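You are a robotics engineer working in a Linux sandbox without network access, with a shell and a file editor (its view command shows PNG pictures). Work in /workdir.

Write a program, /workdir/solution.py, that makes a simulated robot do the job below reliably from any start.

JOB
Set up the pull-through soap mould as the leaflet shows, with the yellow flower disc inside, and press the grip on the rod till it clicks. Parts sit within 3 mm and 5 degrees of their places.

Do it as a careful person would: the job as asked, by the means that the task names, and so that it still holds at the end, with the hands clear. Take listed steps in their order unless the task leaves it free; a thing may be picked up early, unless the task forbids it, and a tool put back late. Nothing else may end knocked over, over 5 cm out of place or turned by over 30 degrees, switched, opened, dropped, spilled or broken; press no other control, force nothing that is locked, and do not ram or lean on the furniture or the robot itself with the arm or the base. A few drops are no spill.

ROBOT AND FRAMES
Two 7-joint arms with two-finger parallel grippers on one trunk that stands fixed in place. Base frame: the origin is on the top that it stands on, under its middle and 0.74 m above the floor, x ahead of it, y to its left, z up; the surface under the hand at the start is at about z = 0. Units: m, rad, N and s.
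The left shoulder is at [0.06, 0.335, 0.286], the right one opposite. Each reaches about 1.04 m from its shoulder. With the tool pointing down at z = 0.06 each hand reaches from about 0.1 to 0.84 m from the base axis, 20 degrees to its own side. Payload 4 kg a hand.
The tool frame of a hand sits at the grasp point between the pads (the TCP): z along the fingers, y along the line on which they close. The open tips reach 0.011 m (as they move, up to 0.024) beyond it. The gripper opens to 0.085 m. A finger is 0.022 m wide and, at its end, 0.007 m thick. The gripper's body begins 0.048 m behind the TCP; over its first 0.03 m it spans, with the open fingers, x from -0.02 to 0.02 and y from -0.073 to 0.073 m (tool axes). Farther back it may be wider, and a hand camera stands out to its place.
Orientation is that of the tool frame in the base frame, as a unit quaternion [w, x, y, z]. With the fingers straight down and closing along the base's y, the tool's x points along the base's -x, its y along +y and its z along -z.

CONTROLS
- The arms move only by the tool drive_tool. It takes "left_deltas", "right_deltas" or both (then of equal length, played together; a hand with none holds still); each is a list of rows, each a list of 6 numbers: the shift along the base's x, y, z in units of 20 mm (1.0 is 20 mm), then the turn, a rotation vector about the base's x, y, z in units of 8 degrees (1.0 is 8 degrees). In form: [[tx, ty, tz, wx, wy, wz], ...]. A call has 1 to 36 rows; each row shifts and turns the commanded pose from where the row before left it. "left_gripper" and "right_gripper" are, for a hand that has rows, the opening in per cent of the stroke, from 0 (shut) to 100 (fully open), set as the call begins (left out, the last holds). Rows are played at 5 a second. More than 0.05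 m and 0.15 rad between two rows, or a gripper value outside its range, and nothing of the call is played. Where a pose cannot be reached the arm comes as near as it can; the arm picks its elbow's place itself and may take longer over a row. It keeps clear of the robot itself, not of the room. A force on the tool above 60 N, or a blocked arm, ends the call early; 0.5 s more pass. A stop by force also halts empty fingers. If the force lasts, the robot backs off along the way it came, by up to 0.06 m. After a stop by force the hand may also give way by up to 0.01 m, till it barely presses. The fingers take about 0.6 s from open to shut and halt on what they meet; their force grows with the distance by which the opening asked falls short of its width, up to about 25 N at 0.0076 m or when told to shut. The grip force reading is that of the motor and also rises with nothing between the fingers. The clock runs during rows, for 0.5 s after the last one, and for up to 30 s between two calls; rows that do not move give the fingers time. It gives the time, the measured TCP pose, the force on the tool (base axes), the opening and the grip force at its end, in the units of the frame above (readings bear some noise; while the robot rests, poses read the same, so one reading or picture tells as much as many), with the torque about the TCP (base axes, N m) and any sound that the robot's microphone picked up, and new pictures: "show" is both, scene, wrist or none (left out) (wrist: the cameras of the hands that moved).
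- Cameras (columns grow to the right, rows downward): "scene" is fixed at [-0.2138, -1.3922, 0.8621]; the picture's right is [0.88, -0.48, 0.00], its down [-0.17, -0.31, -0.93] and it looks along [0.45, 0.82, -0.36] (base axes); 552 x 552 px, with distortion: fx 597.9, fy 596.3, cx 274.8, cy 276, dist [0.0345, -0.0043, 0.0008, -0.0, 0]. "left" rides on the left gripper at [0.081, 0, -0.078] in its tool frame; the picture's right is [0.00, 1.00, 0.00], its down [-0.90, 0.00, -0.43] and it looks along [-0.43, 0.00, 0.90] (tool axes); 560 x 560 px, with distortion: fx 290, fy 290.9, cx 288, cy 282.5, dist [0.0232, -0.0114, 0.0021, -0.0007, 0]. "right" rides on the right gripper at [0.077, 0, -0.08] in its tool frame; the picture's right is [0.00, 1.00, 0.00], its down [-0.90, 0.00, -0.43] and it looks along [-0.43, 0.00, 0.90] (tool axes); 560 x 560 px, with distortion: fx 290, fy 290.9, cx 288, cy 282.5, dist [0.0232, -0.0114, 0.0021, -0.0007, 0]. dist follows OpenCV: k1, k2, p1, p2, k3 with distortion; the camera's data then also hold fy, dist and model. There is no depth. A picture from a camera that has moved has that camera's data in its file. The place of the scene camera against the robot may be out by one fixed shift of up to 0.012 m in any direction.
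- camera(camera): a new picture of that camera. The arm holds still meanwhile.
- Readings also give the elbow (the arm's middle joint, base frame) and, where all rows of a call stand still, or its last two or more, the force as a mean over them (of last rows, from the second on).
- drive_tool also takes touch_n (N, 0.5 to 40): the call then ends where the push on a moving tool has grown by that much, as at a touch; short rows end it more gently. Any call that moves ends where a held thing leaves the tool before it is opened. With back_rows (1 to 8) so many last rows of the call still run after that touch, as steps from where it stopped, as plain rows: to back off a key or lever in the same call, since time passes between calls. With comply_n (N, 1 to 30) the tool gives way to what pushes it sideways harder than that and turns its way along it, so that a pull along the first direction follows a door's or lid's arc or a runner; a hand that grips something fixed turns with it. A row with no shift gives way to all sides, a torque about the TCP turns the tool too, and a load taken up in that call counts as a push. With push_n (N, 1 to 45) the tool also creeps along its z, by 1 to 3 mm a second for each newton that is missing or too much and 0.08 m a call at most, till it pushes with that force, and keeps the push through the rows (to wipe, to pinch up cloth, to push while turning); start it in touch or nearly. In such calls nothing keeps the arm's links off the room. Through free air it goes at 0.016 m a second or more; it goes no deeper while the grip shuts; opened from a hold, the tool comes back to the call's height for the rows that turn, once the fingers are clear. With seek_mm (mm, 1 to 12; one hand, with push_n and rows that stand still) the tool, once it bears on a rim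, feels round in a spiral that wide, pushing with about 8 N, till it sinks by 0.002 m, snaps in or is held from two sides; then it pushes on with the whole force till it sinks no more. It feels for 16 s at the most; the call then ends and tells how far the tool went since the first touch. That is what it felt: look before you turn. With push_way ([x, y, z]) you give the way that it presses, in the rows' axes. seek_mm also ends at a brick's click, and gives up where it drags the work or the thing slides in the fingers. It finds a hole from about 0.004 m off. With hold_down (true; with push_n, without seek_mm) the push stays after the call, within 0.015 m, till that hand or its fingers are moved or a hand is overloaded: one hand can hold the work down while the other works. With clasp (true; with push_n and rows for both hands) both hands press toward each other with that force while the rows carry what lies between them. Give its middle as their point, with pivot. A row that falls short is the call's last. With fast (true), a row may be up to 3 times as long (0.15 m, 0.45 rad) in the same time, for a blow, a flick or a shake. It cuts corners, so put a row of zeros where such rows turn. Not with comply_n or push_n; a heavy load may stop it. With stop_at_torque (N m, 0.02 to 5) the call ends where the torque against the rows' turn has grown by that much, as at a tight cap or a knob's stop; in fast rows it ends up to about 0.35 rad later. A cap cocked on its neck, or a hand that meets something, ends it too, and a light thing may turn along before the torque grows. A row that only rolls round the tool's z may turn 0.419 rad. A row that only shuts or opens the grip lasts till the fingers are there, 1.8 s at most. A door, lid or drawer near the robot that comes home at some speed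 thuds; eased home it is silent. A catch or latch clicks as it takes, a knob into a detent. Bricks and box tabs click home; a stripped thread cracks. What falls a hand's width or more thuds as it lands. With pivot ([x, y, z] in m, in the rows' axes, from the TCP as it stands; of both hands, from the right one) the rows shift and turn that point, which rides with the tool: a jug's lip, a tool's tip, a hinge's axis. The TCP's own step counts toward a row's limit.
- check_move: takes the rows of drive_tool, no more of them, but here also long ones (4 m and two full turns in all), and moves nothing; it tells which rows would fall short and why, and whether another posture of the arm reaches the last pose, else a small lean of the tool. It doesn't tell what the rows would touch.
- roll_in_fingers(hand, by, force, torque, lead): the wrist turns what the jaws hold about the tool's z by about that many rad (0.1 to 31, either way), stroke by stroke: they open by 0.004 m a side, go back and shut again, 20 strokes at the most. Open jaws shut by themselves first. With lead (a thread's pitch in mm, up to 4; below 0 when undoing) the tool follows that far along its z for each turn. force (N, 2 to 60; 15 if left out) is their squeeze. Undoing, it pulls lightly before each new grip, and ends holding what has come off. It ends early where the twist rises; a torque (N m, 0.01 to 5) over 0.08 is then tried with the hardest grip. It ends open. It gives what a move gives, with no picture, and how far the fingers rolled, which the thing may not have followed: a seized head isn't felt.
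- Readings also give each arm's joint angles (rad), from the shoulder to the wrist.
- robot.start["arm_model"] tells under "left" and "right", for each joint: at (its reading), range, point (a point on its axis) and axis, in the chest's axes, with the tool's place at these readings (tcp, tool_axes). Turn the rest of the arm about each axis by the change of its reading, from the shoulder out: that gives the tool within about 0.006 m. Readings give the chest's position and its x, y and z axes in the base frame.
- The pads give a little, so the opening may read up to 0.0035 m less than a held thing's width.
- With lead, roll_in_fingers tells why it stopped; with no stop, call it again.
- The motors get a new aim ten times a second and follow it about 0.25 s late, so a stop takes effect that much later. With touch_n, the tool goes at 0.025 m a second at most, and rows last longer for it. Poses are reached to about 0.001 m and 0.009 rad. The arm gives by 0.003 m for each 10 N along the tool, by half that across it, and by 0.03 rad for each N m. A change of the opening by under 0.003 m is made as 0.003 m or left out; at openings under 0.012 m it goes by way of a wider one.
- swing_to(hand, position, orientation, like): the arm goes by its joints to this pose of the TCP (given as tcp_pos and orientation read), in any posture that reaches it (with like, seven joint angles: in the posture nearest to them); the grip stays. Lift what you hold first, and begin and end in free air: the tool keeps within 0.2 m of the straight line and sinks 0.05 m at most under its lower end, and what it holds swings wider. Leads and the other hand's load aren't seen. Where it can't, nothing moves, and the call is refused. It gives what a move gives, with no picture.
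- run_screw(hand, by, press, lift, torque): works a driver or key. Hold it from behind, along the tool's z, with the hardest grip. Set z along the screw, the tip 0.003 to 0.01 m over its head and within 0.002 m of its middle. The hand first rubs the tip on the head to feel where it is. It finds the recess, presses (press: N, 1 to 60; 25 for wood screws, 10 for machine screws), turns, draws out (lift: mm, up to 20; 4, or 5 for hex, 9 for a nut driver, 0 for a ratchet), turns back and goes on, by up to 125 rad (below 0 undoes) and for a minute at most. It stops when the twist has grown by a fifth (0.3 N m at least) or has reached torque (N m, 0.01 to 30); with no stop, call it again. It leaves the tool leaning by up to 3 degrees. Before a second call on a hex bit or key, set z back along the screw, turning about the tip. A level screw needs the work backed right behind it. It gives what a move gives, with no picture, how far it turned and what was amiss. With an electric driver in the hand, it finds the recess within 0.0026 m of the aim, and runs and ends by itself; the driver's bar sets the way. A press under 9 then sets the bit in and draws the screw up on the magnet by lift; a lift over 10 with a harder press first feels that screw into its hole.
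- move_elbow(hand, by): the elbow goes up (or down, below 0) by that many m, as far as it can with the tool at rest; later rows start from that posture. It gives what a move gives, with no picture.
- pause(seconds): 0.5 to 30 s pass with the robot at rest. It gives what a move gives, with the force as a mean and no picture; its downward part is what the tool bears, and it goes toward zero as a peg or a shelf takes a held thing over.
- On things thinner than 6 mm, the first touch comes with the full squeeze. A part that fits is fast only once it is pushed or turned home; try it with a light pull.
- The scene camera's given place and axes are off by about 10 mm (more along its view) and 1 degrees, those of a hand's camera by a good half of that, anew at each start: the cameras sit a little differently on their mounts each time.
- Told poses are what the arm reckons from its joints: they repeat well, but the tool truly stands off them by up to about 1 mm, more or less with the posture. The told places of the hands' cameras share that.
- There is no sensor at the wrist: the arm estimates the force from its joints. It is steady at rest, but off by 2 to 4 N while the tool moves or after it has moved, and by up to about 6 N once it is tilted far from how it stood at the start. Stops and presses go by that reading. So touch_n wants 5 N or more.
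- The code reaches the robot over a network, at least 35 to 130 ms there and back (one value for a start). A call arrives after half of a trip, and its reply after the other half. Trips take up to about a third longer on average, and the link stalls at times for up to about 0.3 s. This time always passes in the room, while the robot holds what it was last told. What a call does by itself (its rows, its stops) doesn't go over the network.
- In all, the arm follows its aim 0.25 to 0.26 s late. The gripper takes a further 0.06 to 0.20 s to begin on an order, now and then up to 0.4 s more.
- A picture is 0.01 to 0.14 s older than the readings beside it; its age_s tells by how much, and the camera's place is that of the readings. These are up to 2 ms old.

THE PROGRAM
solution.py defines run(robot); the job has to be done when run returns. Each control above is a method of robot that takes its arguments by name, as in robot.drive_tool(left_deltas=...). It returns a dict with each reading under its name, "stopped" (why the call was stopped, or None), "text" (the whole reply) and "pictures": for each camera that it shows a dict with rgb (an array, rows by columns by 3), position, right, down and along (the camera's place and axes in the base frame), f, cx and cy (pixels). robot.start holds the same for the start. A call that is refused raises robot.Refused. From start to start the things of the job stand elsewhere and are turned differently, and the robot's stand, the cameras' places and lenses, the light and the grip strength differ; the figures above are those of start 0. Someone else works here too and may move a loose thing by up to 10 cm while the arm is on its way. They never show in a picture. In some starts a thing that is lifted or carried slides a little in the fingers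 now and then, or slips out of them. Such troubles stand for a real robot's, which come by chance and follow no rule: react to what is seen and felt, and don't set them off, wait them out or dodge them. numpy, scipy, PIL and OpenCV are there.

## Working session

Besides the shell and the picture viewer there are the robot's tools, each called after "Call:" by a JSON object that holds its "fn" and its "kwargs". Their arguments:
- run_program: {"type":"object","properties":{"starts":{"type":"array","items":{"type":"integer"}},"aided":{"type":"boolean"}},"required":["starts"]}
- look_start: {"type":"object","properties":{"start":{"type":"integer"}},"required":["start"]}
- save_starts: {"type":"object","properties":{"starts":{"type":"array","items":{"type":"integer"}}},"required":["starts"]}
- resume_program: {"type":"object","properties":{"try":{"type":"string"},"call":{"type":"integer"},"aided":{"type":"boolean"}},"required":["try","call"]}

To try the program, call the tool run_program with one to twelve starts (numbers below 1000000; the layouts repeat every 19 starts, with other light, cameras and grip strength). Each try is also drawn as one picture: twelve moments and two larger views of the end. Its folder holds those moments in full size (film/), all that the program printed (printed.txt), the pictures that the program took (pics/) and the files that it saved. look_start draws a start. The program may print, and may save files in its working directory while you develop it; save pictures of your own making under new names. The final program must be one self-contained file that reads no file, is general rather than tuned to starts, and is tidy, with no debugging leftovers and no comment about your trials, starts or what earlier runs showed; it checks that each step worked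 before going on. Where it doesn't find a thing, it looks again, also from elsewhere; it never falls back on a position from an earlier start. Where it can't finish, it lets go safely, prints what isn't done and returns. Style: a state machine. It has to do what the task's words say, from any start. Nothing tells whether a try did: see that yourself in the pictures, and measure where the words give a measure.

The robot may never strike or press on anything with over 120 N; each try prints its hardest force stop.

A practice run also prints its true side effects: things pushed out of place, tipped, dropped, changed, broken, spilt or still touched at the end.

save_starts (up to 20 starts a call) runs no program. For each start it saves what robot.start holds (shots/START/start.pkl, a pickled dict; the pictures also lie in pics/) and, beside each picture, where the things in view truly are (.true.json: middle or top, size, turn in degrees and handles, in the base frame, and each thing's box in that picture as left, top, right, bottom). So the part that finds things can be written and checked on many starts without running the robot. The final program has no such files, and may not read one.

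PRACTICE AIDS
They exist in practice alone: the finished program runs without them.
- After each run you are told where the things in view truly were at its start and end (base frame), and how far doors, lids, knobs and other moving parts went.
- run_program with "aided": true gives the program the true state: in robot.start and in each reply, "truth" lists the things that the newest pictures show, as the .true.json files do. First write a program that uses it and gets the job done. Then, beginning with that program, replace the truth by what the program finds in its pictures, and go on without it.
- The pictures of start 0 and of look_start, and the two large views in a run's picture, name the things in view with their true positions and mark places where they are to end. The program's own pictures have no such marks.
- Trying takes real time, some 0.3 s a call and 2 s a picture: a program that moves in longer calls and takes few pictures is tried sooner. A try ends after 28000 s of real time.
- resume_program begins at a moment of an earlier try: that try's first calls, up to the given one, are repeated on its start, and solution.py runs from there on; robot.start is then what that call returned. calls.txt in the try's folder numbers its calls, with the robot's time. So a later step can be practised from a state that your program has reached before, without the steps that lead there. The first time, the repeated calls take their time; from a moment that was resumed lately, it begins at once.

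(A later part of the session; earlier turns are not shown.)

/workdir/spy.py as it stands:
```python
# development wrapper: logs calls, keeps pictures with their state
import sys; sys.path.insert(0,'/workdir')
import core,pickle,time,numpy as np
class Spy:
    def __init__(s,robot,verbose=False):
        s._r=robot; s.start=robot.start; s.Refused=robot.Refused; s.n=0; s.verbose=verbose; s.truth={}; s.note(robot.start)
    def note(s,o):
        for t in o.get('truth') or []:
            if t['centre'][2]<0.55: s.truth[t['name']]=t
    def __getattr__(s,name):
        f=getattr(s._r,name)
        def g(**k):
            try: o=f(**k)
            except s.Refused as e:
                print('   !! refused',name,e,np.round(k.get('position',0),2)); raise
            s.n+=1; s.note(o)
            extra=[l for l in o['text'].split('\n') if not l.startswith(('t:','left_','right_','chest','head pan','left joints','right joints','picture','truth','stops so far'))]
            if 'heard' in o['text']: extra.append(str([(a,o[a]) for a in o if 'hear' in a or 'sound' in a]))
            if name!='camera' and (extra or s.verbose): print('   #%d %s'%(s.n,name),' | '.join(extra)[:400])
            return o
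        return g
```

```bash
cd /workdir && ls && wc -l src/*.py && cat dev_stub.py && cat dbg.py
```

```text
__pycache__
build.py
colours.pkl
colours2.pkl
core.py
dbg.py
dev2.py
dev_probe.py
dev_stub.py
devlib.py
dv.py
kin.py
mock.py
mont.py
pics
refs.pkl
runs
shots
show_truth.py
solution.py
spy.py
src
src_019
start0
t1.py
t10.py
t11.py
t12.py
t13.py
t14.py
t15.py
t16.py
t17.py
t18.py
t19.py
t2.py
t3.py
t4.py
t5.py
t6.py
t7.py
t8.py
t9.py
tri.py
v
  224 src/a_base.py
  120 src/b_shapes.py
  282 src/c_fit.py
  132 src/d_find.py
  223 src/e_plan.py
  161 src/f_hand.py
  219 src/g_cell.py
  512 src/h_job.py
 1873 total
import sys; sys.path.insert(0,'/workdir')
from dbg import *
@quiet
def run(robot):
    robot=Spy(robot); hook(robot,dump=True); Job(robot).run()
# development hooks: overlays and state dumps
import sys; sys.path.insert(0,'/workdir')
import core
from core import *
from spy import Spy
from dv import draw,NAMES
import pickle,time,functools
np.set_printoptions(suppress=True,linewidth=200)
N=[0]
def mm(v): return (np.asarray(v)*1000).round(1).tolist()
def hook(robot,pics=True,dump=False):
    def report(tag,job,bodies,before,views):
        N[0]+=1
        s='  %s%d #%d'%(tag,N[0],robot.n)
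        for b,p in zip(bodies,before):
            t=next((t for n,t in robot.truth.items() if NAMES.get(n)==b.name),None)
            s+=' | %s d%s %.1f° t%.1f s%.2f/%d'%(b.name,mm(b.middle-apply(p,UP*b.shape.height/2)),angle(b.axis,p[:3,2]),b.tilt,b.support,b.seen)
            if t: s+=' err%s T%d'%(mm(b.middle-t['centre']),t['tilt'])
        print(s.replace(', ',' '))
        if pics and tag=='fit':
            c=bodies[0].at(0.01) if len(bodies)<2 or bodies[0].name!='foot' else bodies[1].at(bodies[1].shape.height*.7)
            for i,v in enumerate(views):
                im=draw(v,list(bodies),float(np.clip(norm(v.pose[:3,3]-c)*12,1.0,3)),c,others=list(job.things.values()))
                cv2.imwrite('fit%03d_%d.jpg'%(N[0],i),im)
            if dump: pickle.dump(dict(views=[light(v) for v in views],names=[b.name for b in bodies],before=before,things={n:b.pose for n,b in job.things.items()},truth=dict(robot.truth)),open('fit%03d.pkl'%N[0],'wb'))
    orig=Job.refit
    def refit(self,bodies,views,*a,**k):
        before=[b.pose.copy() for b in bodies]; r=orig(self,bodies,views,*a,**k); report('fit',self,bodies,before,views); return r
    Job.refit=refit
    fa=core.fit_among
    def fit_among(body,trials,views,others):
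        fa(body,trials,views,others); report('among',None,[body],[trials[0]],views)
    core.fit_among=fit_among
    t0=time.time()
    for st in STATES:
        def wrap(f):
            @functools.wraps(f)
            def g(self):
                save(self,'s%04d'%robot.n,f.__name__)
                print('== %s %s %s #%d t%.0f real %.0f'%(f.__name__,self.name,self.hand and self.hand.side,robot.n,self.hands[0].readings['t'],time.time()-t0))
                return f(self)
            return g
        if hasattr(Job,st): setattr(Job,st,wrap(getattr(Job,st)))
STATES='orient search level_foot fetch carry aim seat press inspect recover finish give_up set_aside'.split()
def light(v):
    v=copy.copy(v); v.image=v.image.astype(np.uint8); v.likenesses={}; v.tint=v.brightness=v.grid=None; v.lens=copy.copy(v.lens); return v
def heavy(v):
    v.image=v.image.astype(np.float32); logs=np.log(cv2.GaussianBlur(v.image,(0,0),0.8)+8)
    v.tint,v.brightness=logs[...,::2]-logs[...,1:2],logs.mean(axis=2); v.grid=np.mgrid[2:560:4,2:560:4][::-1].reshape(2,-1).T; return v
def save(job,name,state):
    if job.board is None: return
    own={k:v for k,v in vars(job).items() if k not in('robot','hands','things','board','leaflet','hand')}
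    pickle.dump(dict(things={n:b.pose for n,b in job.things.items()},board=job.board.pose,leaflet=job.leaflet.pose,own=own,state=state,hand=job.hand and job.hand.side,
        hands=[(h.lens,h.load and h.load.name,h.grasp,h.way_out) for h in job.hands],n=job.robot.n,readings={k:v for k,v in job.hands[0].readings.items() if k not in('pictures','truth')},arm_model=job.robot.start['arm_model']),open(name+'.pkl','wb'))
def load(robot,path):
    d=pickle.load(open(path,'rb')); robot.start.setdefault('arm_model',d['arm_model']); job=Job(robot); robot.n=d['n']
    job.things={n:Body(n,p) for n,p in d['things'].items()}; job.board=Body('board',d['board']); job.leaflet=Body('leaflet',d['leaflet'])
    for h,(l,n,g,w) in zip(job.hands,d['hands']): h.lens=l; h.load=job.things.get(n); h.grasp=g; h.way_out=w
    vars(job).update(d['own']); job.hand=d['hand'] and job.hands[SIDES.index(d['hand'])]
    return job,getattr(job,d['state'])
def quiet(f):
    # keeps the log in a file so that the tool's reply stays short
    def g(robot):
        out=sys.stdout
        with open('log.txt','w',buffering=1) as sys.stdout:
            try: f(robot)
            finally: sys.stdout=out
        L=open('log.txt').read().split('\n'); print('\n'.join(l[:150] for l in L if l and not l.startswith((' ','==','RESULT'))))
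    return g
```

```bash
cd /workdir && cat src/h_job.py
```

```text
# ----------------------------------------------------------------------------
# The parts
# ----------------------------------------------------------------------------

class Part:
    """How a part is held and where it goes; lengths are given in mm and angles in degrees.

    Its seat is a height in the foot's frame, and it is lined up with each of
    the guides on its way there. The fingers can close on each of the holds
    (width, lower end, upper end). For seating they take the first, with their
    lowest corner at the height low, and each of the leans, best first, tilts
    the hand off the part's axis, with the camera below (+) or above (-). It is
    let go so far over its seat as drop says. A tight part is then pressed home:
    press gives the fingers' opening, the height at which their tips bear on
    it, and the force in N to begin with.
    """

    def __init__(self, seat, guides, holds, low, leans, drop=0, press=None):
        self.seat, self.guides, self.leans = seat * MM, guides, leans
        self.holds, self.low, self.drop = np.array(holds) * MM, low * MM, drop * MM
        self.press = press and (press[0] * MM, press[1] * MM, press[2])

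    def grasp(self, lean):
        """The tool's pose in the part's frame."""
        axes = leaning(0, lean)
        return pinch(self.holds[0][0], self.low - BITE * axes[2, 2] + 0.011 * abs(axes[2, 0]), lean)


PARTS = {
    "cap": Part(26, ("foot",), [(57, 0, 28)], 16, (0, -15, 15, -30, 30), press=(12, 7, 35)),
    "rod": Part(30, ("cap",), [(6, 70, 140)], 100, (-58, -65, -72, 58, -80, -90)),
    "disc": Part(34, ("rod",), [(15, 3, 17), (43, 0, 3)], 4.5, (38, 43), drop=22),
    "pipe": Part(34, ("rod", "cap"), [(50, 0, 120)], 80, (-60, 45, 55, -70, -80), press=(41, 120, 28)),
    "collar": Part(142.3, ("rod", "pipe"), [(57, 0, 17)], 2.5, (28, 35, 42), press=(26, 17, 30)),
    "spout": Part(145.3, ("rod", "collar"), [(56, 38, 47), (20, 0, 14)], 31, (0, -15, 15, -30, 30, -45, 45),
                  press=(18, 21, 26)),
    "grip": Part(201, ("rod",), [(22, 12, 21)], 8, (0, -15, 15, -30, 30), press=(0, 25, 30)),
}
TURNS = np.array([pose(axes=about("z", azimuth)) for azimuth in range(0, 360, 15)])
RING = np.array([heading(azimuth) for azimuth in range(0, 360, 60)])
BITE = 0.013        # how far behind their tips the pads close on a part
SPARE = 0.024       # how much wider than a part the fingers open on their way to it
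GAP = 0.012         # how far a part stands over a guide while both are looked at
SEEN = 0.27         # the share of a thing's edges that has to be found
LEANS_AT_BENCH = (-55, 42)
PATIENCE = 9        # how many troubles one part may give

Plan = collections.namedtuple("Plan", "hand width runs options")


def pinch(width, height, lean):
    """The tool pose, in a part's frame, with which the pads close on its axis at this height."""
    axes = leaning(0, lean)
    return pose(height * UP - axes[:, 2] * (fingertip(width) - BITE), axes)


def lifted(poses, heights):
    """Runs through the poses raised by each of the heights."""
    runs = np.repeat(poses[:, None], len(heights), axis=1)
    runs[..., 2, 3] += heights
    return runs


def backed(tools, by):
    return tools @ pose(-UP * by)


def slides(hand):
    """Poses to which the load may have slid and turned between the pads, the unchanged one first."""
    reach = np.linalg.norm(apply(hand.grasp, hand.load.shape.skin), axis=1).max()
    return [hand.pose @ pose((0.008 * x, 0, 0.008 * z), rotation([0, turn * min(0.01 / reach, 0.2), 0])) @ hand.grasp
            for x, z, turn in itertools.product((0, -1, 1), (0, -1, 1), (0, -1, 1))]


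def leanings(place):
    """Poses of the rod with its head there, upright at first, and then leaning as far as the pipe lets it."""
    return [pose(place, about("z", azimuth) @ about("y", 2 * step))
            for step in range(5) for azimuth in np.linspace(0, 360, max(5 * step, 1), endpoint=False)]


# ----------------------------------------------------------------------------
# Taking and placing
# ----------------------------------------------------------------------------

class Bench(Cell):
    """Plans and moves for taking things and putting them somewhere; the stack names the parts in the mould."""

    def __init__(self, robot):
        super().__init__(robot)
        self.stack, self.hand, self.name = [], None, None

    @property
    def part(self):
        return PARTS[self.name]

    @property
    def foot(self):
        return self.things["foot"]

    def refit(self, bodies, views, reaches=(5, 3, 2, 2)):
        fit(bodies, views, reaches, self.things.values(), play=1.5 * MM)

    def confirm(self, body):
        if body.support < SEEN:
            raise Missing(body.name, "is not where it was")

    def track_rod(self, views):
        """Fit the rod that stands in the cap."""
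        rod = self.things["rod"].expect((1.5, 1.5, 1), (1.5, 1.5, 1))
        trials = leanings(self.foot.at(PARTS["rod"].seat))
        fit_among(rod, trials if "pipe" in self.stack + [self.name] else trials[:6], views, self.things.values())

    def track_load(self, views):
        """Fit the part in the hand, which may have slid."""
        hand, body = self.hand, self.hand.load
        body.expect((5, 2, 5), (1, 10, 2), hand.pose[:3, :3])
        fit_among(body, slides(hand), views, self.things.values())

    def placings(self, hand, grasp):
        """The runs of tool poses that take the part, held like this, down to its seat; and the arm's options."""
        part, guide = self.part, self.things[self.part.guides[0]]
        seated = self.foot.pose @ pose(UP * (part.seat + part.drop)) @ TURNS @ grasp
        rise = guide.at(guide.shape.height + 0.025)[2] - self.foot.at(part.seat + part.drop)[2]
        runs = np.concatenate([lifted(seated, np.linspace(rise, 0, 4)), backed(seated, 0.07)[:, None]], axis=1)
        obstacles = self.obstacles(hand, [self.things[self.name]], other_arm=False, margin=MM / 2)
        space = Space(hand.kinematics, obstacles, hand_points(min(part.holds[0][0] + 0.014, STROKE), 0.012))
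        crossing = np.maximum(hand.outward * seated[:, 1, 2] + 0.5 * np.hypot(*seated[:, :2, 2].T), 0)
        return runs, space.options(runs, 4 * crossing + 0.4 * (1 - hand.outward * seated[:, 1, 0]))

    def reaching(self, hand, body, tools, width, costs):
        """The plan for coming down to one of these grasps on the body."""
        points = np.vstack([hand_points(min(width + SPARE, STROKE), 0.012), hand_points(width, 0.012)])
        neighbours = [solid for thing in self.things.values() if thing is not body for solid in solids(thing)]
        costs = costs + 200 * np.maximum(0.02 - clearance(neighbours, tools, points), 0) + 10 * tools[:, 2, 1] ** 2
        rise = 0.07
        if "rod" in self.stack and norm((body.middle - self.foot.place)[:2]) < 0.025:
            rise = max(rise, self.things["rod"].at(0.21)[2] - body.lowest)
        runs = lifted(tools, (rise, 0.03, 0))
        space = Space(hand.kinematics, self.obstacles(hand, [body], other_arm=False, margin=MM / 2), points)
        return Plan(hand, width, runs, space.options(runs, costs))

    def gripping(self, hand, body, tools, hold, costs=0.0):
        """The plan for those of these grasps that, raised off the bench, still have the hold well between the pads."""
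        width, low, high = hold
        shut, wide = hand_points(width, 0.012), hand_points(min(width + SPARE, STROKE), 0.012)
        ground = [room(self.leaflet.pose)[0], fixtures(self.board.pose)[0]]
        tools, first = tools.copy(), tools[:, 2, 3]
        for _ in range(2):
            tools[:, 2, 3] += np.maximum(0.002 - clearance(ground, tools, np.vstack([shut, wide])), 0)
        line = (body.at(np.arange(low + MM / 2, high, MM)[:, None]) - tools[:, None, :3, 3]) @ tools[:, :3, :3]
        held = ((np.abs(line[..., 0]) < 0.009) & (np.abs(line[..., 1]) < 0.003)
                & (line[..., 2] < fingertip(width) - 0.0025))
        good = (held.sum(axis=1) >= min(4, held.shape[1])) & (clearance(solids(body), tools, shut) > -0.002)
        for run in lifted(tools, (0, 0.015, 0.03)).transpose(1, 0, 2, 3):
            good &= clearance(solids(body), run, wide) > MM
        return self.reaching(hand, body, tools[good], width, (costs + 120 * (tools[:, 2, 3] - first))[good])

    def plans_to_seat(self, hand):
        """Plans for grasps with which the part can go on to its seat."""
        part, body = self.part, self.things[self.name]
        ends = [body.pose] + [body.pose @ pose(UP * body.shape.height, about("x", 180))] * (self.name == "pipe")
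        for rank, lean in enumerate(part.leans):
            tools = np.vstack([end @ TURNS @ part.grasp(lean) for end in ends])
            plan = self.gripping(hand, body, tools, part.holds[0], 0.5 * rank)
            onward = plan.options and self.placings(hand, part.grasp(lean))[1][:100]
            if onward:
                costs, _, postures = columns(onward)
                yield plan._replace(options=[
                    option._replace(cost=option.cost + (costs + effort(postures - option.posture)).min())
                    for option in plan.options])

    def plans_to_turn(self, hand):
        """Plans for any grasps, the better the more upright they let the part be put down."""
        body = self.things[self.name]
        leans = np.arange(-170, 180, 20)
        tilts = np.repeat(np.abs(leans - np.clip(leans, *LEANS_AT_BENCH)), len(TURNS))
        for hold in self.part.holds:
            tools = np.vstack([body.pose @ TURNS @ pinch(hold[0], hold[1:].mean(), lean) for lean in leans])
            downward = tools[:, 2, 2] < -0.5
            yield self.gripping(hand, body, tools[downward], hold, tilts[downward] / 10)

    def take(self, body, plans):
        """Close a hand on the body by the best of the plans, looking at it all the way down."""
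        plans = [plan for plan in plans if plan.options]
        if not plans:
            raise Trouble(f"no hand can take the {body.name}")
        hand, width, runs, options = min(plans, key=lambda plan: min(columns(plan.options).__next__())
                                         + self.doubt * RANDOM.random())
        self.hand = hand
        self.make_room(hand)
        hand.set_fingers(width + SPARE)
        start, _, tool = runs[self.travel(hand, options).index]
        rise, hand.way_out = start[2, 3] - tool[2, 3], [hand.pose]
        for height in (0.03, 0.004, 0):
            middle, axis, view = body.middle, body.axis, self.look(hand)
            self.refit([body.expect((5, 5, 0.3), (0.3, 0.3, 3))], [view], (9, 5, 3, 2, 2))
            self.confirm(body)
            tool = pose(body.middle, swing(axis, body.axis)) @ shifted(tool, -middle)
            if hand.drive(shifted(tool, UP * height), touch_n=12):
                if height:
                    raise Missing(body.name, "could not be reached")
                hand.drive(shifted(hand.pose, UP * MM))
        hand.set_fingers(0)
        if abs(hand.opening - width) > 0.004:
            hand.set_fingers(width + SPARE)
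            raise Missing(body.name, "did not come between the fingers")
        hand.load, hand.grasp = body, inverse(hand.pose) @ body.pose
        hand.way_out = [shifted(hand.pose, UP * rise)]

    def let_go(self, way_out):
        hand = self.hand
        hand.load, hand.way_out = None, [way_out]
        hand.set_fingers(hand.opening + 0.015)
        hand.withdraw()
        hand.set_fingers(STROKE)

    def free_spots(self, hand):
        """Places on the board or the bench that lie well away from the board's edge and from all things."""
        spots = np.mgrid[0.22:0.4:0.02, -0.3:0.52:0.02, 0:1].reshape(3, -1).T
        inside = (self.board.shape.plate[1, :2] - np.abs(apply(inverse(self.board.pose), spots)[:, :2])).min(axis=1)
        spots[inside > 0, 2] = BOARD_TOP
        things = fixtures(self.board.pose)[1:] + standing_things(self.leaflet.pose) + [
            solid for body in self.things.values() if body is not hand.load for solid in solids(body)]
        around = np.min([solid.distance(spots + UP * up) for solid in things for up in (0.01, 0.1)], axis=0)
        merit = np.minimum(np.minimum(around, 2 * np.abs(inside)), 0.11) - 0.05 * np.abs(spots[:, 1] - 0.1 - 0.1 * hand.outward)
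        chosen = []
        for spot in spots[np.argsort(-merit + 0.01 * self.doubt * RANDOM.random(len(spots)))]:
            if len(chosen) < 4 and all(norm(spot - other) > 0.06 for other in chosen):
                chosen.append(spot)
        return chosen

    def put_down(self):
        """Set the load on a free spot: a long thing lying, any other as near upright as the hand can turn it."""
        hand, body = self.hand, self.hand.load
        rest = 90 if body.shape.height > 0.1 else 0
        points = hand_points(min(hand.opening + 0.015, STROKE), 0.012)
        tools, costs = [], []
        for (rank, spot), azimuth, lean in itertools.product(
                enumerate(self.free_spots(hand)), range(0, 360, 30), np.linspace(*LEANS_AT_BENCH, 13)):
            tool = pose(axes=leaning(azimuth, lean))
            skin = apply(tool @ hand.grasp, body.shape.skin)
            fall = max(skin[:, 2].min() - apply(tool, points)[:, 2].min() + 0.003, MM)
            tools.append(shifted(tool, spot + UP * fall - [*skin[:, :2].mean(axis=0), skin[:, 2].min()]))
            costs.append(abs(angle((tool @ hand.grasp)[:3, 2], UP) - rest) / 6 + 200 * fall + 0.7 * rank)
        runs = lifted(np.array(tools), (0.07, 0.03, 0))
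        self.make_room(hand)
        space = Space(hand.kinematics, self.obstacles(hand, margin=0.01), points)
        start, _, end = runs[self.travel(hand, space.options(runs, np.array(costs))).index]
        hand.way_out = [start]
        hand.drive(end, touch_n=8)
        self.let_go(start)
        self.forget(body.name)


# ----------------------------------------------------------------------------
# The job
# ----------------------------------------------------------------------------

class Job(Bench):
    """A state machine: each state is a method that gives the next one."""

    def __init__(self, robot):
        super().__init__(robot)
        self.checked, self.presses, self.misses = True, 0, 0

    def run(self, state=None):
        state = state or self.orient
        while state:
            try:
                state = state()
            except Trouble as trouble:
                print(f"{state.__name__} ({self.name}): {trouble}")
                if isinstance(trouble, Missing):
                    self.checked &= trouble.name not in ["foot"] + self.stack
                    if trouble.name not in self.stack:
                        self.forget(trouble.name)
                self.doubt += 1
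                state = self.recover if self.doubt <= PATIENCE and self.board and self.leaflet else self.give_up

    def loose(self):
        """The names of the things that lie about."""
        held = [hand.load.name for hand in self.hands if hand.load]
        return [name for name in THINGS if name not in self.stack + held]

    def orient(self):
        """Find the board, the leaflet and the things."""
        if not self.find_sheets():
            raise Trouble("the kit is nowhere to be seen")
        self.calibrate(self.survey())
        return self.choose

    def choose(self):
        """Decide on the next step."""
        due = next((name for name in PARTS if name not in self.stack), None)
        for name in ("foot", due):
            if name and name not in self.things:
                self.forget(name)
        if self.lost:
            return self.search
        if self.stack and not self.checked:
            return self.inspect
        self.name = due
        if due is None:
            return self.finish
        holding = self.hand and self.hand.load
        if not self.stack and self.foot.tilt > 1:
            return self.set_aside if holding else self.level_foot
        if holding:
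            return self.carry if holding.name == due else self.set_aside
        return self.fetch

    def search(self):
        """Look for the first of the lost things."""
        name = self.lost[0]
        views = self.look_for(name)
        self.lost.remove(name)
        if name not in self.things:
            raise Trouble(f"the {name} is nowhere to be seen")
        self.review(views, [other for other in self.loose() if other != name])
        return self.choose

    def level_foot(self):
        """Lift the foot by the wall of its socket, and set it wholly flat on the board."""
        foot, board = self.foot, self.board
        shifts = np.mgrid[-0.1:0.1:0.005, -0.1:0.1:0.005, 0:1].reshape(3, -1).T
        inside = (board.shape.plate[1, :2] - np.abs(apply(inverse(board.pose), foot.place + shifts)[:, :2])).min(axis=1)
        flat = lined_up(foot, [*foot.place[:2], BOARD_TOP], UP)
        things = fixtures(board.pose)[1:] + [s for body in self.things.values() if body is not foot for s in solids(body)]
        room_left = clearance(things, np.array([shifted(flat, shift) for shift in shifts]), foot.shape.skin)
        cost = np.linalg.norm(shifts, axis=1) + 3 * np.maximum(0.04 - inside, 0) + 2 * np.maximum(0.02 - room_left, 0)
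        flat = shifted(flat, shifts[np.argmin(cost + (room_left < 0.004))])
        tools = foot.pose @ TURNS @ pose((0, 0.0352, 0.028 + fingertip(0.014)), leaning(0, 0))
        tools = np.vstack([tools, tools @ pose(axes=about("z", 180))])
        self.take(foot, [self.reaching(hand, foot, tools, 0.014, 100 * tools[:, 2, 3]) for hand in self.hands])
        hand = self.hand
        for where in (lined_up(foot, [*foot.place[:2], BOARD_TOP + 0.012], UP), shifted(flat, UP * 0.012)):
            hand.drive(hand.bringing(where), pace=0.005)
        hand.drive(hand.bringing(flat), pace=0.003)
        self.let_go(backed(hand.pose, 0.07))
        views = self.look_around(hand, [foot], apply(foot.pose, foot.shape.skin[::7]), (30, 45))
        self.refit([foot.expect((8, 8, 2), (2, 2, 8))], views, (12, 8, 5, 3, 2, 2))
        self.confirm(foot)
        if foot.tilt > 1:
            raise Trouble("the foot does not stand level")
        return self.choose

    def fetch(self):
        """Take the next part and lift it, in order to seat it if it lies so that it can be."""
        body = self.things[self.name]
        plans = [plan for hand in self.hands for plan in self.plans_to_seat(hand)]
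        self.take(body, plans or [plan for hand in self.hands for plan in self.plans_to_turn(hand)])
        hand = self.hand
        if self.name == "pipe" and inverse(hand.grasp)[2, 3] < body.shape.height / 2:
            hand.grasp = hand.grasp @ pose(UP * body.shape.height, about("x", 180))
        hand.withdraw()
        return self.carry if plans else self.set_aside

    def set_aside(self):
        """Put the load down, to be taken anew."""
        self.put_down()
        self.doubt += 1
        return self.recover if self.doubt <= PATIENCE else self.give_up

    def carry(self):
        """Bring the part over the mould."""
        hand = self.hand
        runs, options = self.placings(hand, inverse(hand.grasp))
        if not options:
            return self.set_aside
        self.make_room(hand)
        run = runs[self.travel(hand, options).index]
        postures = [hand.posture[None]]
        for tool in run:
            postures.append(hand.kinematics.follow(postures[-1], tool[None])[0])
        hand.way_out, self.swept = [hand.pose], hand.bulk(np.vstack(postures[2:]))
        return self.aim

    def aim(self):
        """Line the part up with one guide after the other, as the other hand sees them."""
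        hand, body, axis = self.hand, self.hand.load, self.foot.axis
        for guide in (self.things[name] for name in self.part.guides):
            top = guide.shape.height
            if guide.name != self.part.guides[0]:
                hand.lower(guide, [top + GAP], axis)
            points = np.vstack([apply(thing.pose, RING * min(thing.shape.radius, 0.02) + UP * height)
                                for thing, height in ((body, 0), (body, 0.015), (guide, top), (guide, top - 0.015))])
            views = self.look_around(self.other(hand), [body, guide], points, (55, 70), self.swept)
            self.track_load(views + [self.look(hand)])
            if guide.name == "rod":
                self.track_rod(views)
            else:
                self.refit([guide.expect((3, 3, 1), (0.3, 0.3, 3))], views, (7, 5, 3))
            self.refit([body, guide], views, (2, 2))
            self.confirm(guide)
            if body.support < SEEN:
                raise Trouble(f"the {body.name} cannot be made out in the hand")
            hand.grasp = inverse(hand.pose) @ body.pose
            hand.lower(guide, top + np.array([0.01, 0.007, 0.004, 0.001]), guide.axis if self.name == "disc" else axis)
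        return self.seat

    def seat(self):
        """Take the part down to its seat, as far as it goes with a light push, and let go."""
        hand, part, foot = self.hand, self.part, self.foot
        body, guide = hand.load, self.things[part.guides[-1]]
        end = part.seat + part.drop - foot.axis @ (guide.place - foot.place)
        hand.lower(guide, np.arange(guide.shape.height - 0.004, end + 0.02, -0.04) if part.drop else [], guide.axis)
        goal = shifted(hand.pose, guide.at(end - (0.004 if part.press else 0.001)) - body.place)
        touched = hand.drive(goal, pace=0.004, touch_n=12 if part.press else 8)
        height = foot.axis @ (body.place - foot.place)
        print("   touch", touched, "proud", round(1000 * (height - part.seat), 1), hand.reading("force"))
        self.stack.append(self.name)
        self.checked, self.presses, self.misses = False, 0, 0
        body.pose = lined_up(body, guide.at(end) + foot.axis * (max(height - part.drop - part.seat, 0) - part.drop), foot.axis)
        self.let_go(backed(hand.pose, 0.07))
        return self.press if part.press else self.inspect

    def press(self):
        """Press the top part home with the fingertips, harder each time."""
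        hand, part, body, foot = self.hand, self.part, self.things[self.name], self.foot
        opening, height, force = part.press
        proud = max(foot.axis @ (body.place - foot.place) - part.seat, 0)
        home = pose(body.at(height) - foot.axis * proud, foot.pose[:3, :3]) @ pose(UP * fingertip(opening), leaning(0, 0))
        runs = lifted(home @ TURNS, (0.09, 0.045, proud + 0.005))
        self.make_room(hand)
        hand.set_fingers(opening)
        obstacles = self.obstacles(hand, [foot] + [self.things[name] for name in self.stack])
        space = Space(hand.kinematics, obstacles, hand.points(pitch=0.012))
        run = runs[self.travel(hand, space.options(runs)).index]
        hand.way_out = [hand.pose]
        if not hand.drive(shifted(run[-1], UP * 0.005), touch_n=12):
            hand.drive(run[-1])
        for newtons in (12, min(force + 8 * self.presses, 45)):
            hand.push(newtons, home[2, 3] - 0.008)
            print("   press", newtons, np.round(1000 * (hand.pose - home)[:3, 3], 1), hand.reading("force"), hand.opening, hand.clicks)
        self.presses += 1
        hand.withdraw()
        hand.set_fingers(STROKE)
        return self.inspect

    def inspect(self):
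        """Measure where the top part sits in the foot's frame."""
        self.name = self.stack[-1]
        part, body, foot = self.part, self.things[self.name], self.foot
        hand = self.other(self.hand) if self.hand.load else self.hand
        for name in self.stack:
            self.things[name].pose = lined_up(self.things[name], foot.at(PARTS[name].seat), foot.axis)
        shown = [self.things[name] for name in dict.fromkeys(["foot", self.name] + self.stack[1:2])]
        points = np.vstack([apply(thing.pose, thing.shape.skin[::7]) for thing in shown])
        self.make_room(hand)
        views = self.look_around(hand, shown, points, (35, 45) if self.name == "disc" else (50, 65))
        self.refit([foot.expect((3, 3, 1), (0.3, 0.3, 3))], views, (7, 5, 3, 2))
        self.confirm(foot)
        for name in self.stack:
            self.things[name].pose = lined_up(self.things[name], foot.at(PARTS[name].seat), foot.axis)
        if "rod" in self.stack[:-1]:
            self.track_rod(views)
        trials = [shifted(body.pose, foot.axis * proud) for proud in np.arange(0, 0.025, 0.004)]
        fit_among(body.expect((2, 2, 4), (1, 1, 3)), trials, views, self.things.values())
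        self.refit(shown, views, (2, 2))
        offset = apply(inverse(foot.pose), body.place) - UP * part.seat
        print("RESULT", self.name, np.round(offset * 1000, 1), round(angle(body.axis, foot.axis), 1))
        if body.support < SEEN:
            self.misses += 1
            if self.misses > 1:
                self.misses = 0
                self.forget(self.stack.pop())
            raise Trouble(f"the {self.name} is not to be seen in the mould")
        if offset[2] > 0.002 and part.press and self.presses < 3 and hand is self.hand:
            return self.press
        if norm(offset[:2]) > 0.003 or offset[2] > 0.003 or angle(body.axis, foot.axis) > 5:
            self.misses += 1
            if self.misses > 1:
                self.misses, self.checked = 0, True
                self.stack.pop()
            raise Trouble(f"the {self.name} does not sit in its place")
        self.checked, self.doubt = True, 0
        self.review(views, self.loose())
        return self.choose

    def recover(self):
        """Get both hands out of the way, and go on from what is known."""
        for hand in sorted(self.hands, key=lambda hand: hand is self.hand):
            if not hand.way_out or hand is self.hand:
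                self.rise(hand)
        self.make_room(self.hand or self.hands[0])
        for hand in self.hands:
            if not hand.load:
                hand.set_fingers(STROKE)
        return self.choose

    def finish(self):
        self.make_room(self.hand)
        self.park(self.hand)
        print("The mould is set up.")

    def give_up(self):
        """Put down what is held, clear the hands away, and tell what is not done."""
        if self.hand and self.hand.load:
            with contextlib.suppress(Trouble):
                self.hand.withdraw()
                self.put_down()
        for hand in self.hands if self.board and self.leaflet else ():
            with contextlib.suppress(Trouble):
                self.park(hand)
        done = self.stack if self.checked else self.stack[:-1]
        print("Not done: the " + ", ".join(name for name in PARTS if name not in done) + ".")


def run(robot):
    Job(robot).run()
```

```bash
cd /workdir && cat src/a_base.py src/b_shapes.py
```

```text
import collections
import contextlib
import copy
import itertools

import cv2
import numpy as np
from scipy.optimize import minimize
from scipy.spatial.transform import Rotation

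MM = 0.001
UP = np.array([0.0, 0.0, 1.0])
SIDES = ("left", "right")


# ----------------------------------------------------------------------------
# Poses (4 x 4 matrices in the base frame)
# ----------------------------------------------------------------------------

def unit(v):
    return v / np.maximum(np.linalg.norm(v, axis=-1, keepdims=True), 1e-12)


def norm(v):
    return float(np.linalg.norm(v))


def rotation(vector):
    return cv2.Rodrigues(np.asarray(vector, float))[0]


def rotation_vector(matrix):
    return Rotation.from_matrix(matrix).as_rotvec()


def about(axis, degrees):
    return rotation(np.eye(3)["xyz".index(axis)] * np.radians(degrees))


def pose(position=(0, 0, 0), axes=None):
    t = np.eye(4)
    t[:3, 3] = position
    if axes is not None:
        t[:3, :3] = axes
    return t


def inverse(t):
    return pose(-t[:3, :3].T @ t[:3, 3], t[:3, :3].T)


def apply(t, points):
    return np.asarray(points) @ t[:3, :3].T + t[:3, 3]


def shifted(t, by):
    return pose(t[:3, 3] + by, t[:3, :3])


def swing(a, b):
    """The shortest rotation that takes direction a to direction b."""
    axis = np.cross(a, b)
    if norm(axis) < 1e-9:
        return np.eye(3) if a @ b > 0 else rotation(np.pi * unit(np.cross(a, a[[1, 2, 0]] + [0.1, 0.2, 0.4])))
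    return rotation(unit(axis) * np.arctan2(norm(axis), a @ b))


def angle(a, b):
    return float(np.degrees(np.arctan2(norm(np.cross(a, b)), a @ b)))


def heading(degrees):
    return np.array([np.cos(np.radians(degrees)), np.sin(np.radians(degrees)), 0.0])


def bearing(v):
    return float(np.degrees(np.arctan2(v[1], v[0])))


def leaning(azimuth, lean):
    """Tool axes with the camera toward azimuth and the hand leaning that way."""
    return about("z", azimuth) @ about("y", lean) @ np.diag([1.0, -1.0, -1.0])


# ----------------------------------------------------------------------------
# The robot's shape and kinematics
# ----------------------------------------------------------------------------

STROKE = 0.085
CAMERA_PLACE = np.array([0.077, 0.0, -0.08])
CAMERA_VIEW = np.array([-0.431, 0.0, 0.902])


def fingertip(opening):
    """How far the fingertips reach beyond the TCP at this opening."""
    return np.sqrt(0.0575 ** 2 - (opening / 2 - 0.0057) ** 2) - 0.033


def hand_boxes(opening):
    """The hand as boxes (pose in the tool frame, half sizes); the two pads come first."""
    def box(centre, half):
        return pose(centre), np.array(half)

    def bar(a, b, width, thickness):
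        a, b = np.array(a), np.array(b)
        return pose((a + b) / 2, swing(UP, unit(b - a))), np.array([width, thickness, norm(b - a) / 2])

    w, tip = opening / 2, fingertip(opening)
    knuckle = np.arctan2(-0.0061, 0.0315) + 0.8 * (1 - opening / STROKE)
    y, z = 0.0306 + 0.032 * np.cos(knuckle), -0.0835 + 0.032 * np.sin(knuckle)
    boxes = [box((0, s * (w + 0.00375), tip - 0.019), (0.011, 0.00375, 0.019)) for s in (1, -1)]
    for s in (1, -1):
        boxes += [box((0, s * (w + 0.0105), tip - 0.032), (0.009, 0.0035, 0.017)),
                  box((0, s * (w + 0.0165), tip - 0.048), (0.0135, 0.0145, 0.009)),
                  bar((0, s * 0.0132, -0.0775), (0, s * (w + 0.0075), tip - 0.041), 0.0195, 0.006),
                  bar((0, s * y, z - 0.005), (0, s * (w + 0.0255), tip - 0.047), 0.012, 0.0065),
                  bar((0, s * 0.0306, -0.0835), (0, s * y, z), 0.012, 0.007)]
    return boxes + [box((0, 0, -0.059), (0.014, 0.022, 0.011)),
                    box((0, 0, -0.083), (0.016, 0.04, 0.015)),
                    box((0, 0, -0.121), (0.0375, 0.0375, 0.024)),
                    box((-0.041, 0, -0.1), (0.011, 0.018, 0.017)),
                    (pose((0.075, 0, -0.094), about("y", -25.5)), np.array([0.014, 0.02, 0.014])),
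                    bar((0.08, 0, -0.095), (0.035, 0, -0.12), 0.006, 0.006),
                    box((0.05, 0, -0.153), (0.022, 0.046, 0.014))]


def box_points(frame, half, pitch):
    """Points on the surface of a box."""
    steps = [np.linspace(-h, h, int(np.ceil(2 * h / pitch)) + 1) for h in half]
    grid = np.array(list(itertools.product(*steps)))
    return apply(frame, grid[(np.abs(grid) >= half - 1e-9).any(axis=1)])


class Kinematics:
    """Forward and inverse kinematics of one arm, for many postures at a time."""

    def __init__(self, start, side):
        model = start["arm_model"][side]
        chest = pose(start["chest position"], np.array(start["chest axes"]).T)
        self.rest = np.array(model["at"])
        self.limits = np.array(model["range"])
        self.points = apply(chest, model["point"])
        self.axes = unit(np.array(model["axis"]) @ chest[:3, :3].T)
        self.tool = chest @ pose(model["tcp"], Rotation.from_matrix(np.array(model["tool_axes"]).T).as_matrix())
        self.skew = np.array([np.cross(np.eye(3), a) for a in self.axes])
        tool, points, axes = (a[0] for a in self.forward(np.zeros((1, 7))))
        self.shoulder = np.r_[points[0, :2], points[1, 2]]
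        self.lengths = np.diff([points[1, 2], points[3, 2], points[5, 2], tool[2, 3]])
        self.signs = np.sign(np.r_[axes[::2, 2], axes[1::2, 1]])[[0, 4, 1, 5, 2, 6, 3]]
        self.zero_axes = tool[:3, :3]

    def forward(self, q):
        """Tool poses, and a point and the axis of each joint."""
        d = (q - self.rest)[:, :, None, None]
        turns = np.eye(3) + np.sin(d) * self.skew + (1 - np.cos(d)) * (self.skew @ self.skew)
        r, t = np.broadcast_to(np.eye(3), (len(q), 3, 3)), np.zeros((len(q), 3))
        points, axes = np.empty((len(q), 7, 3)), np.empty((len(q), 7, 3))
        for i in range(7):
            points[:, i], axes[:, i] = r @ self.points[i] + t, r @ self.axes[i]
            r = r @ turns[:, i]
            t = points[:, i] - r @ self.points[i]
        tool = np.tile(np.eye(4), (len(q), 1, 1))
        tool[:, :3, :3], tool[:, :3, 3] = r @ self.tool[:3, :3], r @ self.tool[:3, 3] + t
        return tool, points, axes

    def follow(self, q, goals, rounds=4):
        """Postures at the goals by the least joint motion, as the arm itself moves."""
        for _ in range(rounds):
            tool, points, axes = self.forward(q)
            turn = Rotation.from_matrix(goals[:, :3, :3] @ tool[:, :3, :3].transpose(0, 2, 1)).as_rotvec()
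            error = np.hstack([goals[:, :3, 3] - tool[:, :3, 3], turn])
            jt = np.concatenate([np.cross(axes, tool[:, None, :3, 3] - points), axes], axis=2)
            q = q + (jt @ np.linalg.solve(jt.transpose(0, 2, 1) @ jt + 1e-5 * np.eye(6), error[..., None]))[..., 0]
        return q, np.abs(error).max(axis=1) < 0.002

    def slack(self, q):
        """The least distance of any joint from the ends of its range."""
        return np.minimum(q - self.limits[:, 0], self.limits[:, 1] - q).min(axis=-1)

    def solve(self, goals, swivels=(0, -15, 15, -30, 30, -50, 50)):
        """Postures for tool poses, taking shoulder and wrist as ball joints.

        Gives the postures that lie within the joints' ranges, the index of the
        goal of each, and by how many degrees its elbow is swung from the top.
        """
        upper, fore, hand = self.lengths
        index, swivel = (a.ravel() for a in np.meshgrid(np.arange(len(goals)), swivels, indexing="ij"))
        reach = goals[index, :3, 3] - hand * goals[index, :3, 2] - self.shoulder
        span = np.linalg.norm(reach, axis=1, keepdims=True)
        along = reach / span
        top = unit(UP - along * along[:, 2:])
        out = top * np.cos(np.radians(swivel))[:, None] + np.cross(along, top) * np.sin(np.radians(swivel))[:, None]
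        foot = (upper ** 2 - fore ** 2 + span ** 2) / (2 * span)
        elbow = foot * along + np.sqrt(np.maximum(upper ** 2 - foot ** 2, 0)) * out
        z = unit(elbow)
        y = unit(np.cross(out, along))
        arm = np.stack([np.cross(y, z), y, z], axis=2)
        z = unit(reach - elbow)
        forearm = np.stack([np.cross(y, z), y, z], axis=2)
        bend = np.arccos(np.clip(np.sum(arm[:, :, 2] * z, axis=1), -1, 1))
        wrist = forearm.transpose(0, 2, 1) @ goals[index, :3, :3] @ self.zero_axes.T

        def ball(m, s):
            return np.stack([np.arctan2(s * m[:, 1, 2], s * m[:, 0, 2]), s * np.arccos(np.clip(m[:, 2, 2], -1, 1)),
                             np.arctan2(s * m[:, 2, 1], -s * m[:, 2, 0])], axis=1)

        q = np.vstack([np.hstack([ball(arm, a), bend[:, None], ball(wrist, b)])
                       for a in (1, -1) for b in (1, -1)]) * self.signs
        good = (self.slack(q) > 0.05) & np.tile(span[:, 0] < upper + fore - 0.01, 4)
        return q[good], np.tile(index, 4)[good], np.tile(swivel, 4)[good]

    def links(self, q):
        """Tool poses, and the arm from the shoulder to the flange as balls (centres, radii)."""
        tool, p, a = self.forward(q)
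        flange = tool[:, :3, 3] - 0.17 * tool[:, :3, 2]

        def chain(u, v, n):
            return [u + (v - u) * k / n for k in range(1, n)]

        balls = (chain(p[:, 1], p[:, 3], 8) + [p[:, 3] + 0.03 * a[:, 3], p[:, 3] - 0.03 * a[:, 3]]
                 + chain(p[:, 3], p[:, 5], 7) + [p[:, 5] + 0.025 * a[:, 5], p[:, 5] - 0.025 * a[:, 5]]
                 + chain(p[:, 5], flange, 4) + [flange])
        radii = np.array([0.058] * 7 + [0.058] * 2 + [0.052] * 6 + [0.047] * 2 + [0.052, 0.048, 0.044, 0.044])
        return tool, np.stack(balls, axis=1), radii


# ----------------------------------------------------------------------------
# The things' shapes and colours
# ----------------------------------------------------------------------------

def box_entry(origin, rays, half):
    """The multiple of each ray at which it enters a box about zero; infinite where it misses."""
    a, b = (-half - origin) / (rays + 1e-12), (half - origin) / (rays + 1e-12)
    enter, leave = np.minimum(a, b).max(axis=-1), np.maximum(a, b).min(axis=-1)
    return np.where((enter < leave) & (enter > 0), enter, np.inf)


class Shape:
    """A solid turned about z from outlines of (radius, height), and a plate between two corners; all in mm."""

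    def __init__(self, *outlines, plate=None):
        rings = [np.array(o, float) * MM for o in outlines] or [np.zeros((0, 2))]
        self.a = np.vstack(rings)
        self.b = np.vstack([np.roll(r, -1, axis=0) for r in rings])
        self.plate = None if plate is None else np.array(plate) * MM
        self.skin = self.surface(0.015, 12)
        self.height, self.radius = self.skin[:, 2].max(), np.hypot(*self.skin[:, :2].T).max()

    def surface(self, pitch, spokes, inset=0.0):
        """Points on the outer walls and the plate, so many m inside them."""
        ring = np.array([heading(a) for a in np.arange(spokes) * 360 / spokes])
        points = [ring * (r - min(inset, r)) + z * UP for a, b in zip(self.a, self.b) if b[1] > a[1]
                  for r, z in np.linspace(a, b, int((b[1] - a[1]) / pitch) + 2)]
        if self.plate is not None:
            half = np.ptp(self.plate, axis=0) / 2
            points.append(box_points(pose(self.plate.mean(axis=0)), np.maximum(half - inset, 0), max(pitch, half.max() / 6)))
        return np.vstack(points)

    def hit(self, origin, rays):
        """The least multiple of each ray from the origin that meets the solid."""
        (r0, z0), (r1, z1) = self.a.T, self.b.T
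        dr, dz = r1 - r0, z1 - z0
        flat = np.abs(dz) < 1e-9
        slope = dr / np.where(flat, 1, dz)
        at_origin = r0 + slope * (origin[2] - z0)
        d = rays[:, :, None]
        a = d[:, 0] ** 2 + d[:, 1] ** 2 - (slope * d[:, 2]) ** 2
        b = origin[0] * d[:, 0] + origin[1] * d[:, 1] - at_origin * slope * d[:, 2]
        c = origin[0] ** 2 + origin[1] ** 2 - at_origin ** 2
        with np.errstate(invalid="ignore", divide="ignore"):
            root = np.sqrt(b * b - a * c)
            t = np.where(flat, (z0 - origin[2]) / d[:, 2], np.stack([(-b - root) / a, (-b + root) / a]))
            share = np.where(flat, (np.hypot(origin[0] + t * d[:, 0], origin[1] + t * d[:, 1]) - r0) / dr,
                             (origin[2] + t * d[:, 2] - z0) / dz)
        first = np.where((share >= 0) & (share <= 1) & (t > 0), t, np.inf).min(axis=(0, 2), initial=np.inf)
        if self.plate is not None:
            first = np.minimum(first, box_entry(origin - self.plate.mean(axis=0), rays, np.ptp(self.plate, axis=0) / 2))
        return first

    def edges(self, eye, pitch):
        """Points and tangents of the creases and contours that an eye at this place sees."""
        points, tangents = [], []

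        def line(u, v):
            n = int(norm(v - u) / pitch)
            points.append(u + (v - u) * ((np.arange(n) + 0.5) / max(n, 1))[:, None])
            tangents.append(np.tile(unit(v - u), (n, 1)))

        for (r, z), (r1, z1) in zip(self.a, self.b):
            if r > 0:
                t = np.linspace(0, 2 * np.pi, max(8, int(2 * np.pi * r / pitch)), endpoint=False)
                points.append(np.stack([r * np.cos(t), r * np.sin(t), np.full(len(t), z)], axis=1))
                tangents.append(np.stack([-np.sin(t), np.cos(t), 0 * t], axis=1))
            if z1 > z:
                cosine = (r + (r1 - r) / (z1 - z) * (eye[2] - z)) / max(np.hypot(*eye[:2]), 1e-9)
                for side in (-1, 1) if abs(cosine) < 1 else ():
                    out = heading(bearing(eye) + side * np.degrees(np.arccos(cosine)))
                    line(r * out + z * UP, r1 * out + z1 * UP)
        if self.plate is not None:
            for u, v in itertools.combinations(np.array(list(itertools.product(*self.plate.T))), 2):
                if (u == v).sum() == 2:
                    line(u, v)
        points, tangents = np.vstack(points), np.vstack(tangents)
        distance = np.linalg.norm(points - eye, axis=1)
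        seen = self.hit(eye, (points - eye) / distance[:, None]) > distance - 0.3 * MM
        return points[seen], tangents[seen]


DISC = Shape([(3.4, 0), (7.5, 0), (7.5, 17), (3.4, 17)], [(19.2, 0), (21.5, 0), (21.5, 3), (19.2, 3)])
SHAPES = {
    "foot": Shape([(0, 26), (29.5, 26), (30.6, 38), (42.3, 38), (42.3, 26), (0, 25)][::-1],
                  plate=[(-55, -55, 4), (55, 55, 26)]),
    "cap": Shape([(0, 0), (28.4, 0), (28.5, 28), (26.6, 28), (25.5, 7), (8.6, 7), (8.6, 3.5), (0, 3.5)]),
    "rod": Shape([(0, 0), (7.8, 0), (8, 4), (3, 4), (3, 183.7), (1.7, 186), (0, 186)]),
    "disc": DISC,
    "pipe": Shape([(22.5, 0), (24.9, 0), (24.9, 120), (22.5, 120)]),
    "collar": Shape([(26, 0), (28.7, 0), (28.7, 17), (11.7, 17), (10.4, 12), (26, 12)]),
    "spout": Shape([(7.5, 0), (9.6, 0), (10, 14), (15, 14), (15, 16.5), (13.2, 16.5), (28, 37.6), (28, 47),
                    (26, 47), (26, 38), (7.5, 16.5)]),
    "grip": Shape([(4.5, 0), (8, 0), (11, 12), (11, 21), (8, 25), (0, 25), (0, 15), (3.2, 15), (3.2, 2)]),
    "star": DISC,
    "wheel": DISC,
    "board": Shape(plate=[(-130, -290, 8.6), (130, 290, 9)]),
    "leaflet": Shape(plate=[(0, -210, 0), (0.4, 210, 325)]),
}
BOARD_TOP = 0.009
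LEAFLET_SLOPE = 35.5
SHINY = ("rod",)

# Each colour is a stretch in (log red/green, log blue/green), with its width and its range of log brightness.
COLOURS = {
    "foot": ((0.36, -0.23), (0.65, -0.6), 0.05, (3, 6)),
    "cap": ((0.62, -0.1), (1.3, -0.3), 0.1, (2, 6)),
    "rod": ((-0.01, 0.0), (-0.07, -0.04), 0.04, (4.1, 6)),
    "disc": ((0.14, -0.65), (0.27, -1.9), 0.09, (3, 6)),
    "pipe": ((0.0, -0.05), (0.06, -0.14), 0.04, (3.4, 6)),
    "collar": ((-0.01, 0.01), (-0.06, -0.02), 0.03, (2, 4.65)),
    "spout": ((-0.5, -0.1), (-1.3, -0.1), 0.09, (2, 6)),
    "grip": ((0.22, -0.16), (0.28, -0.27), 0.03, (3, 4.55)),
    "star": ((-0.28, 0.2), (-0.9, 0.6), 0.09, (3, 6)),
    "wheel": ((0.08, 0.25), (0.4, 0.8), 0.09, (3, 6)),
    "board": ((-0.235, -0.1), (-0.205, -0.1), 0.04, (3.5, 6)),
    "leaflet": ((0.0, -0.04), (0.04, -0.08), 0.04, (4.5, 6)),
}
```

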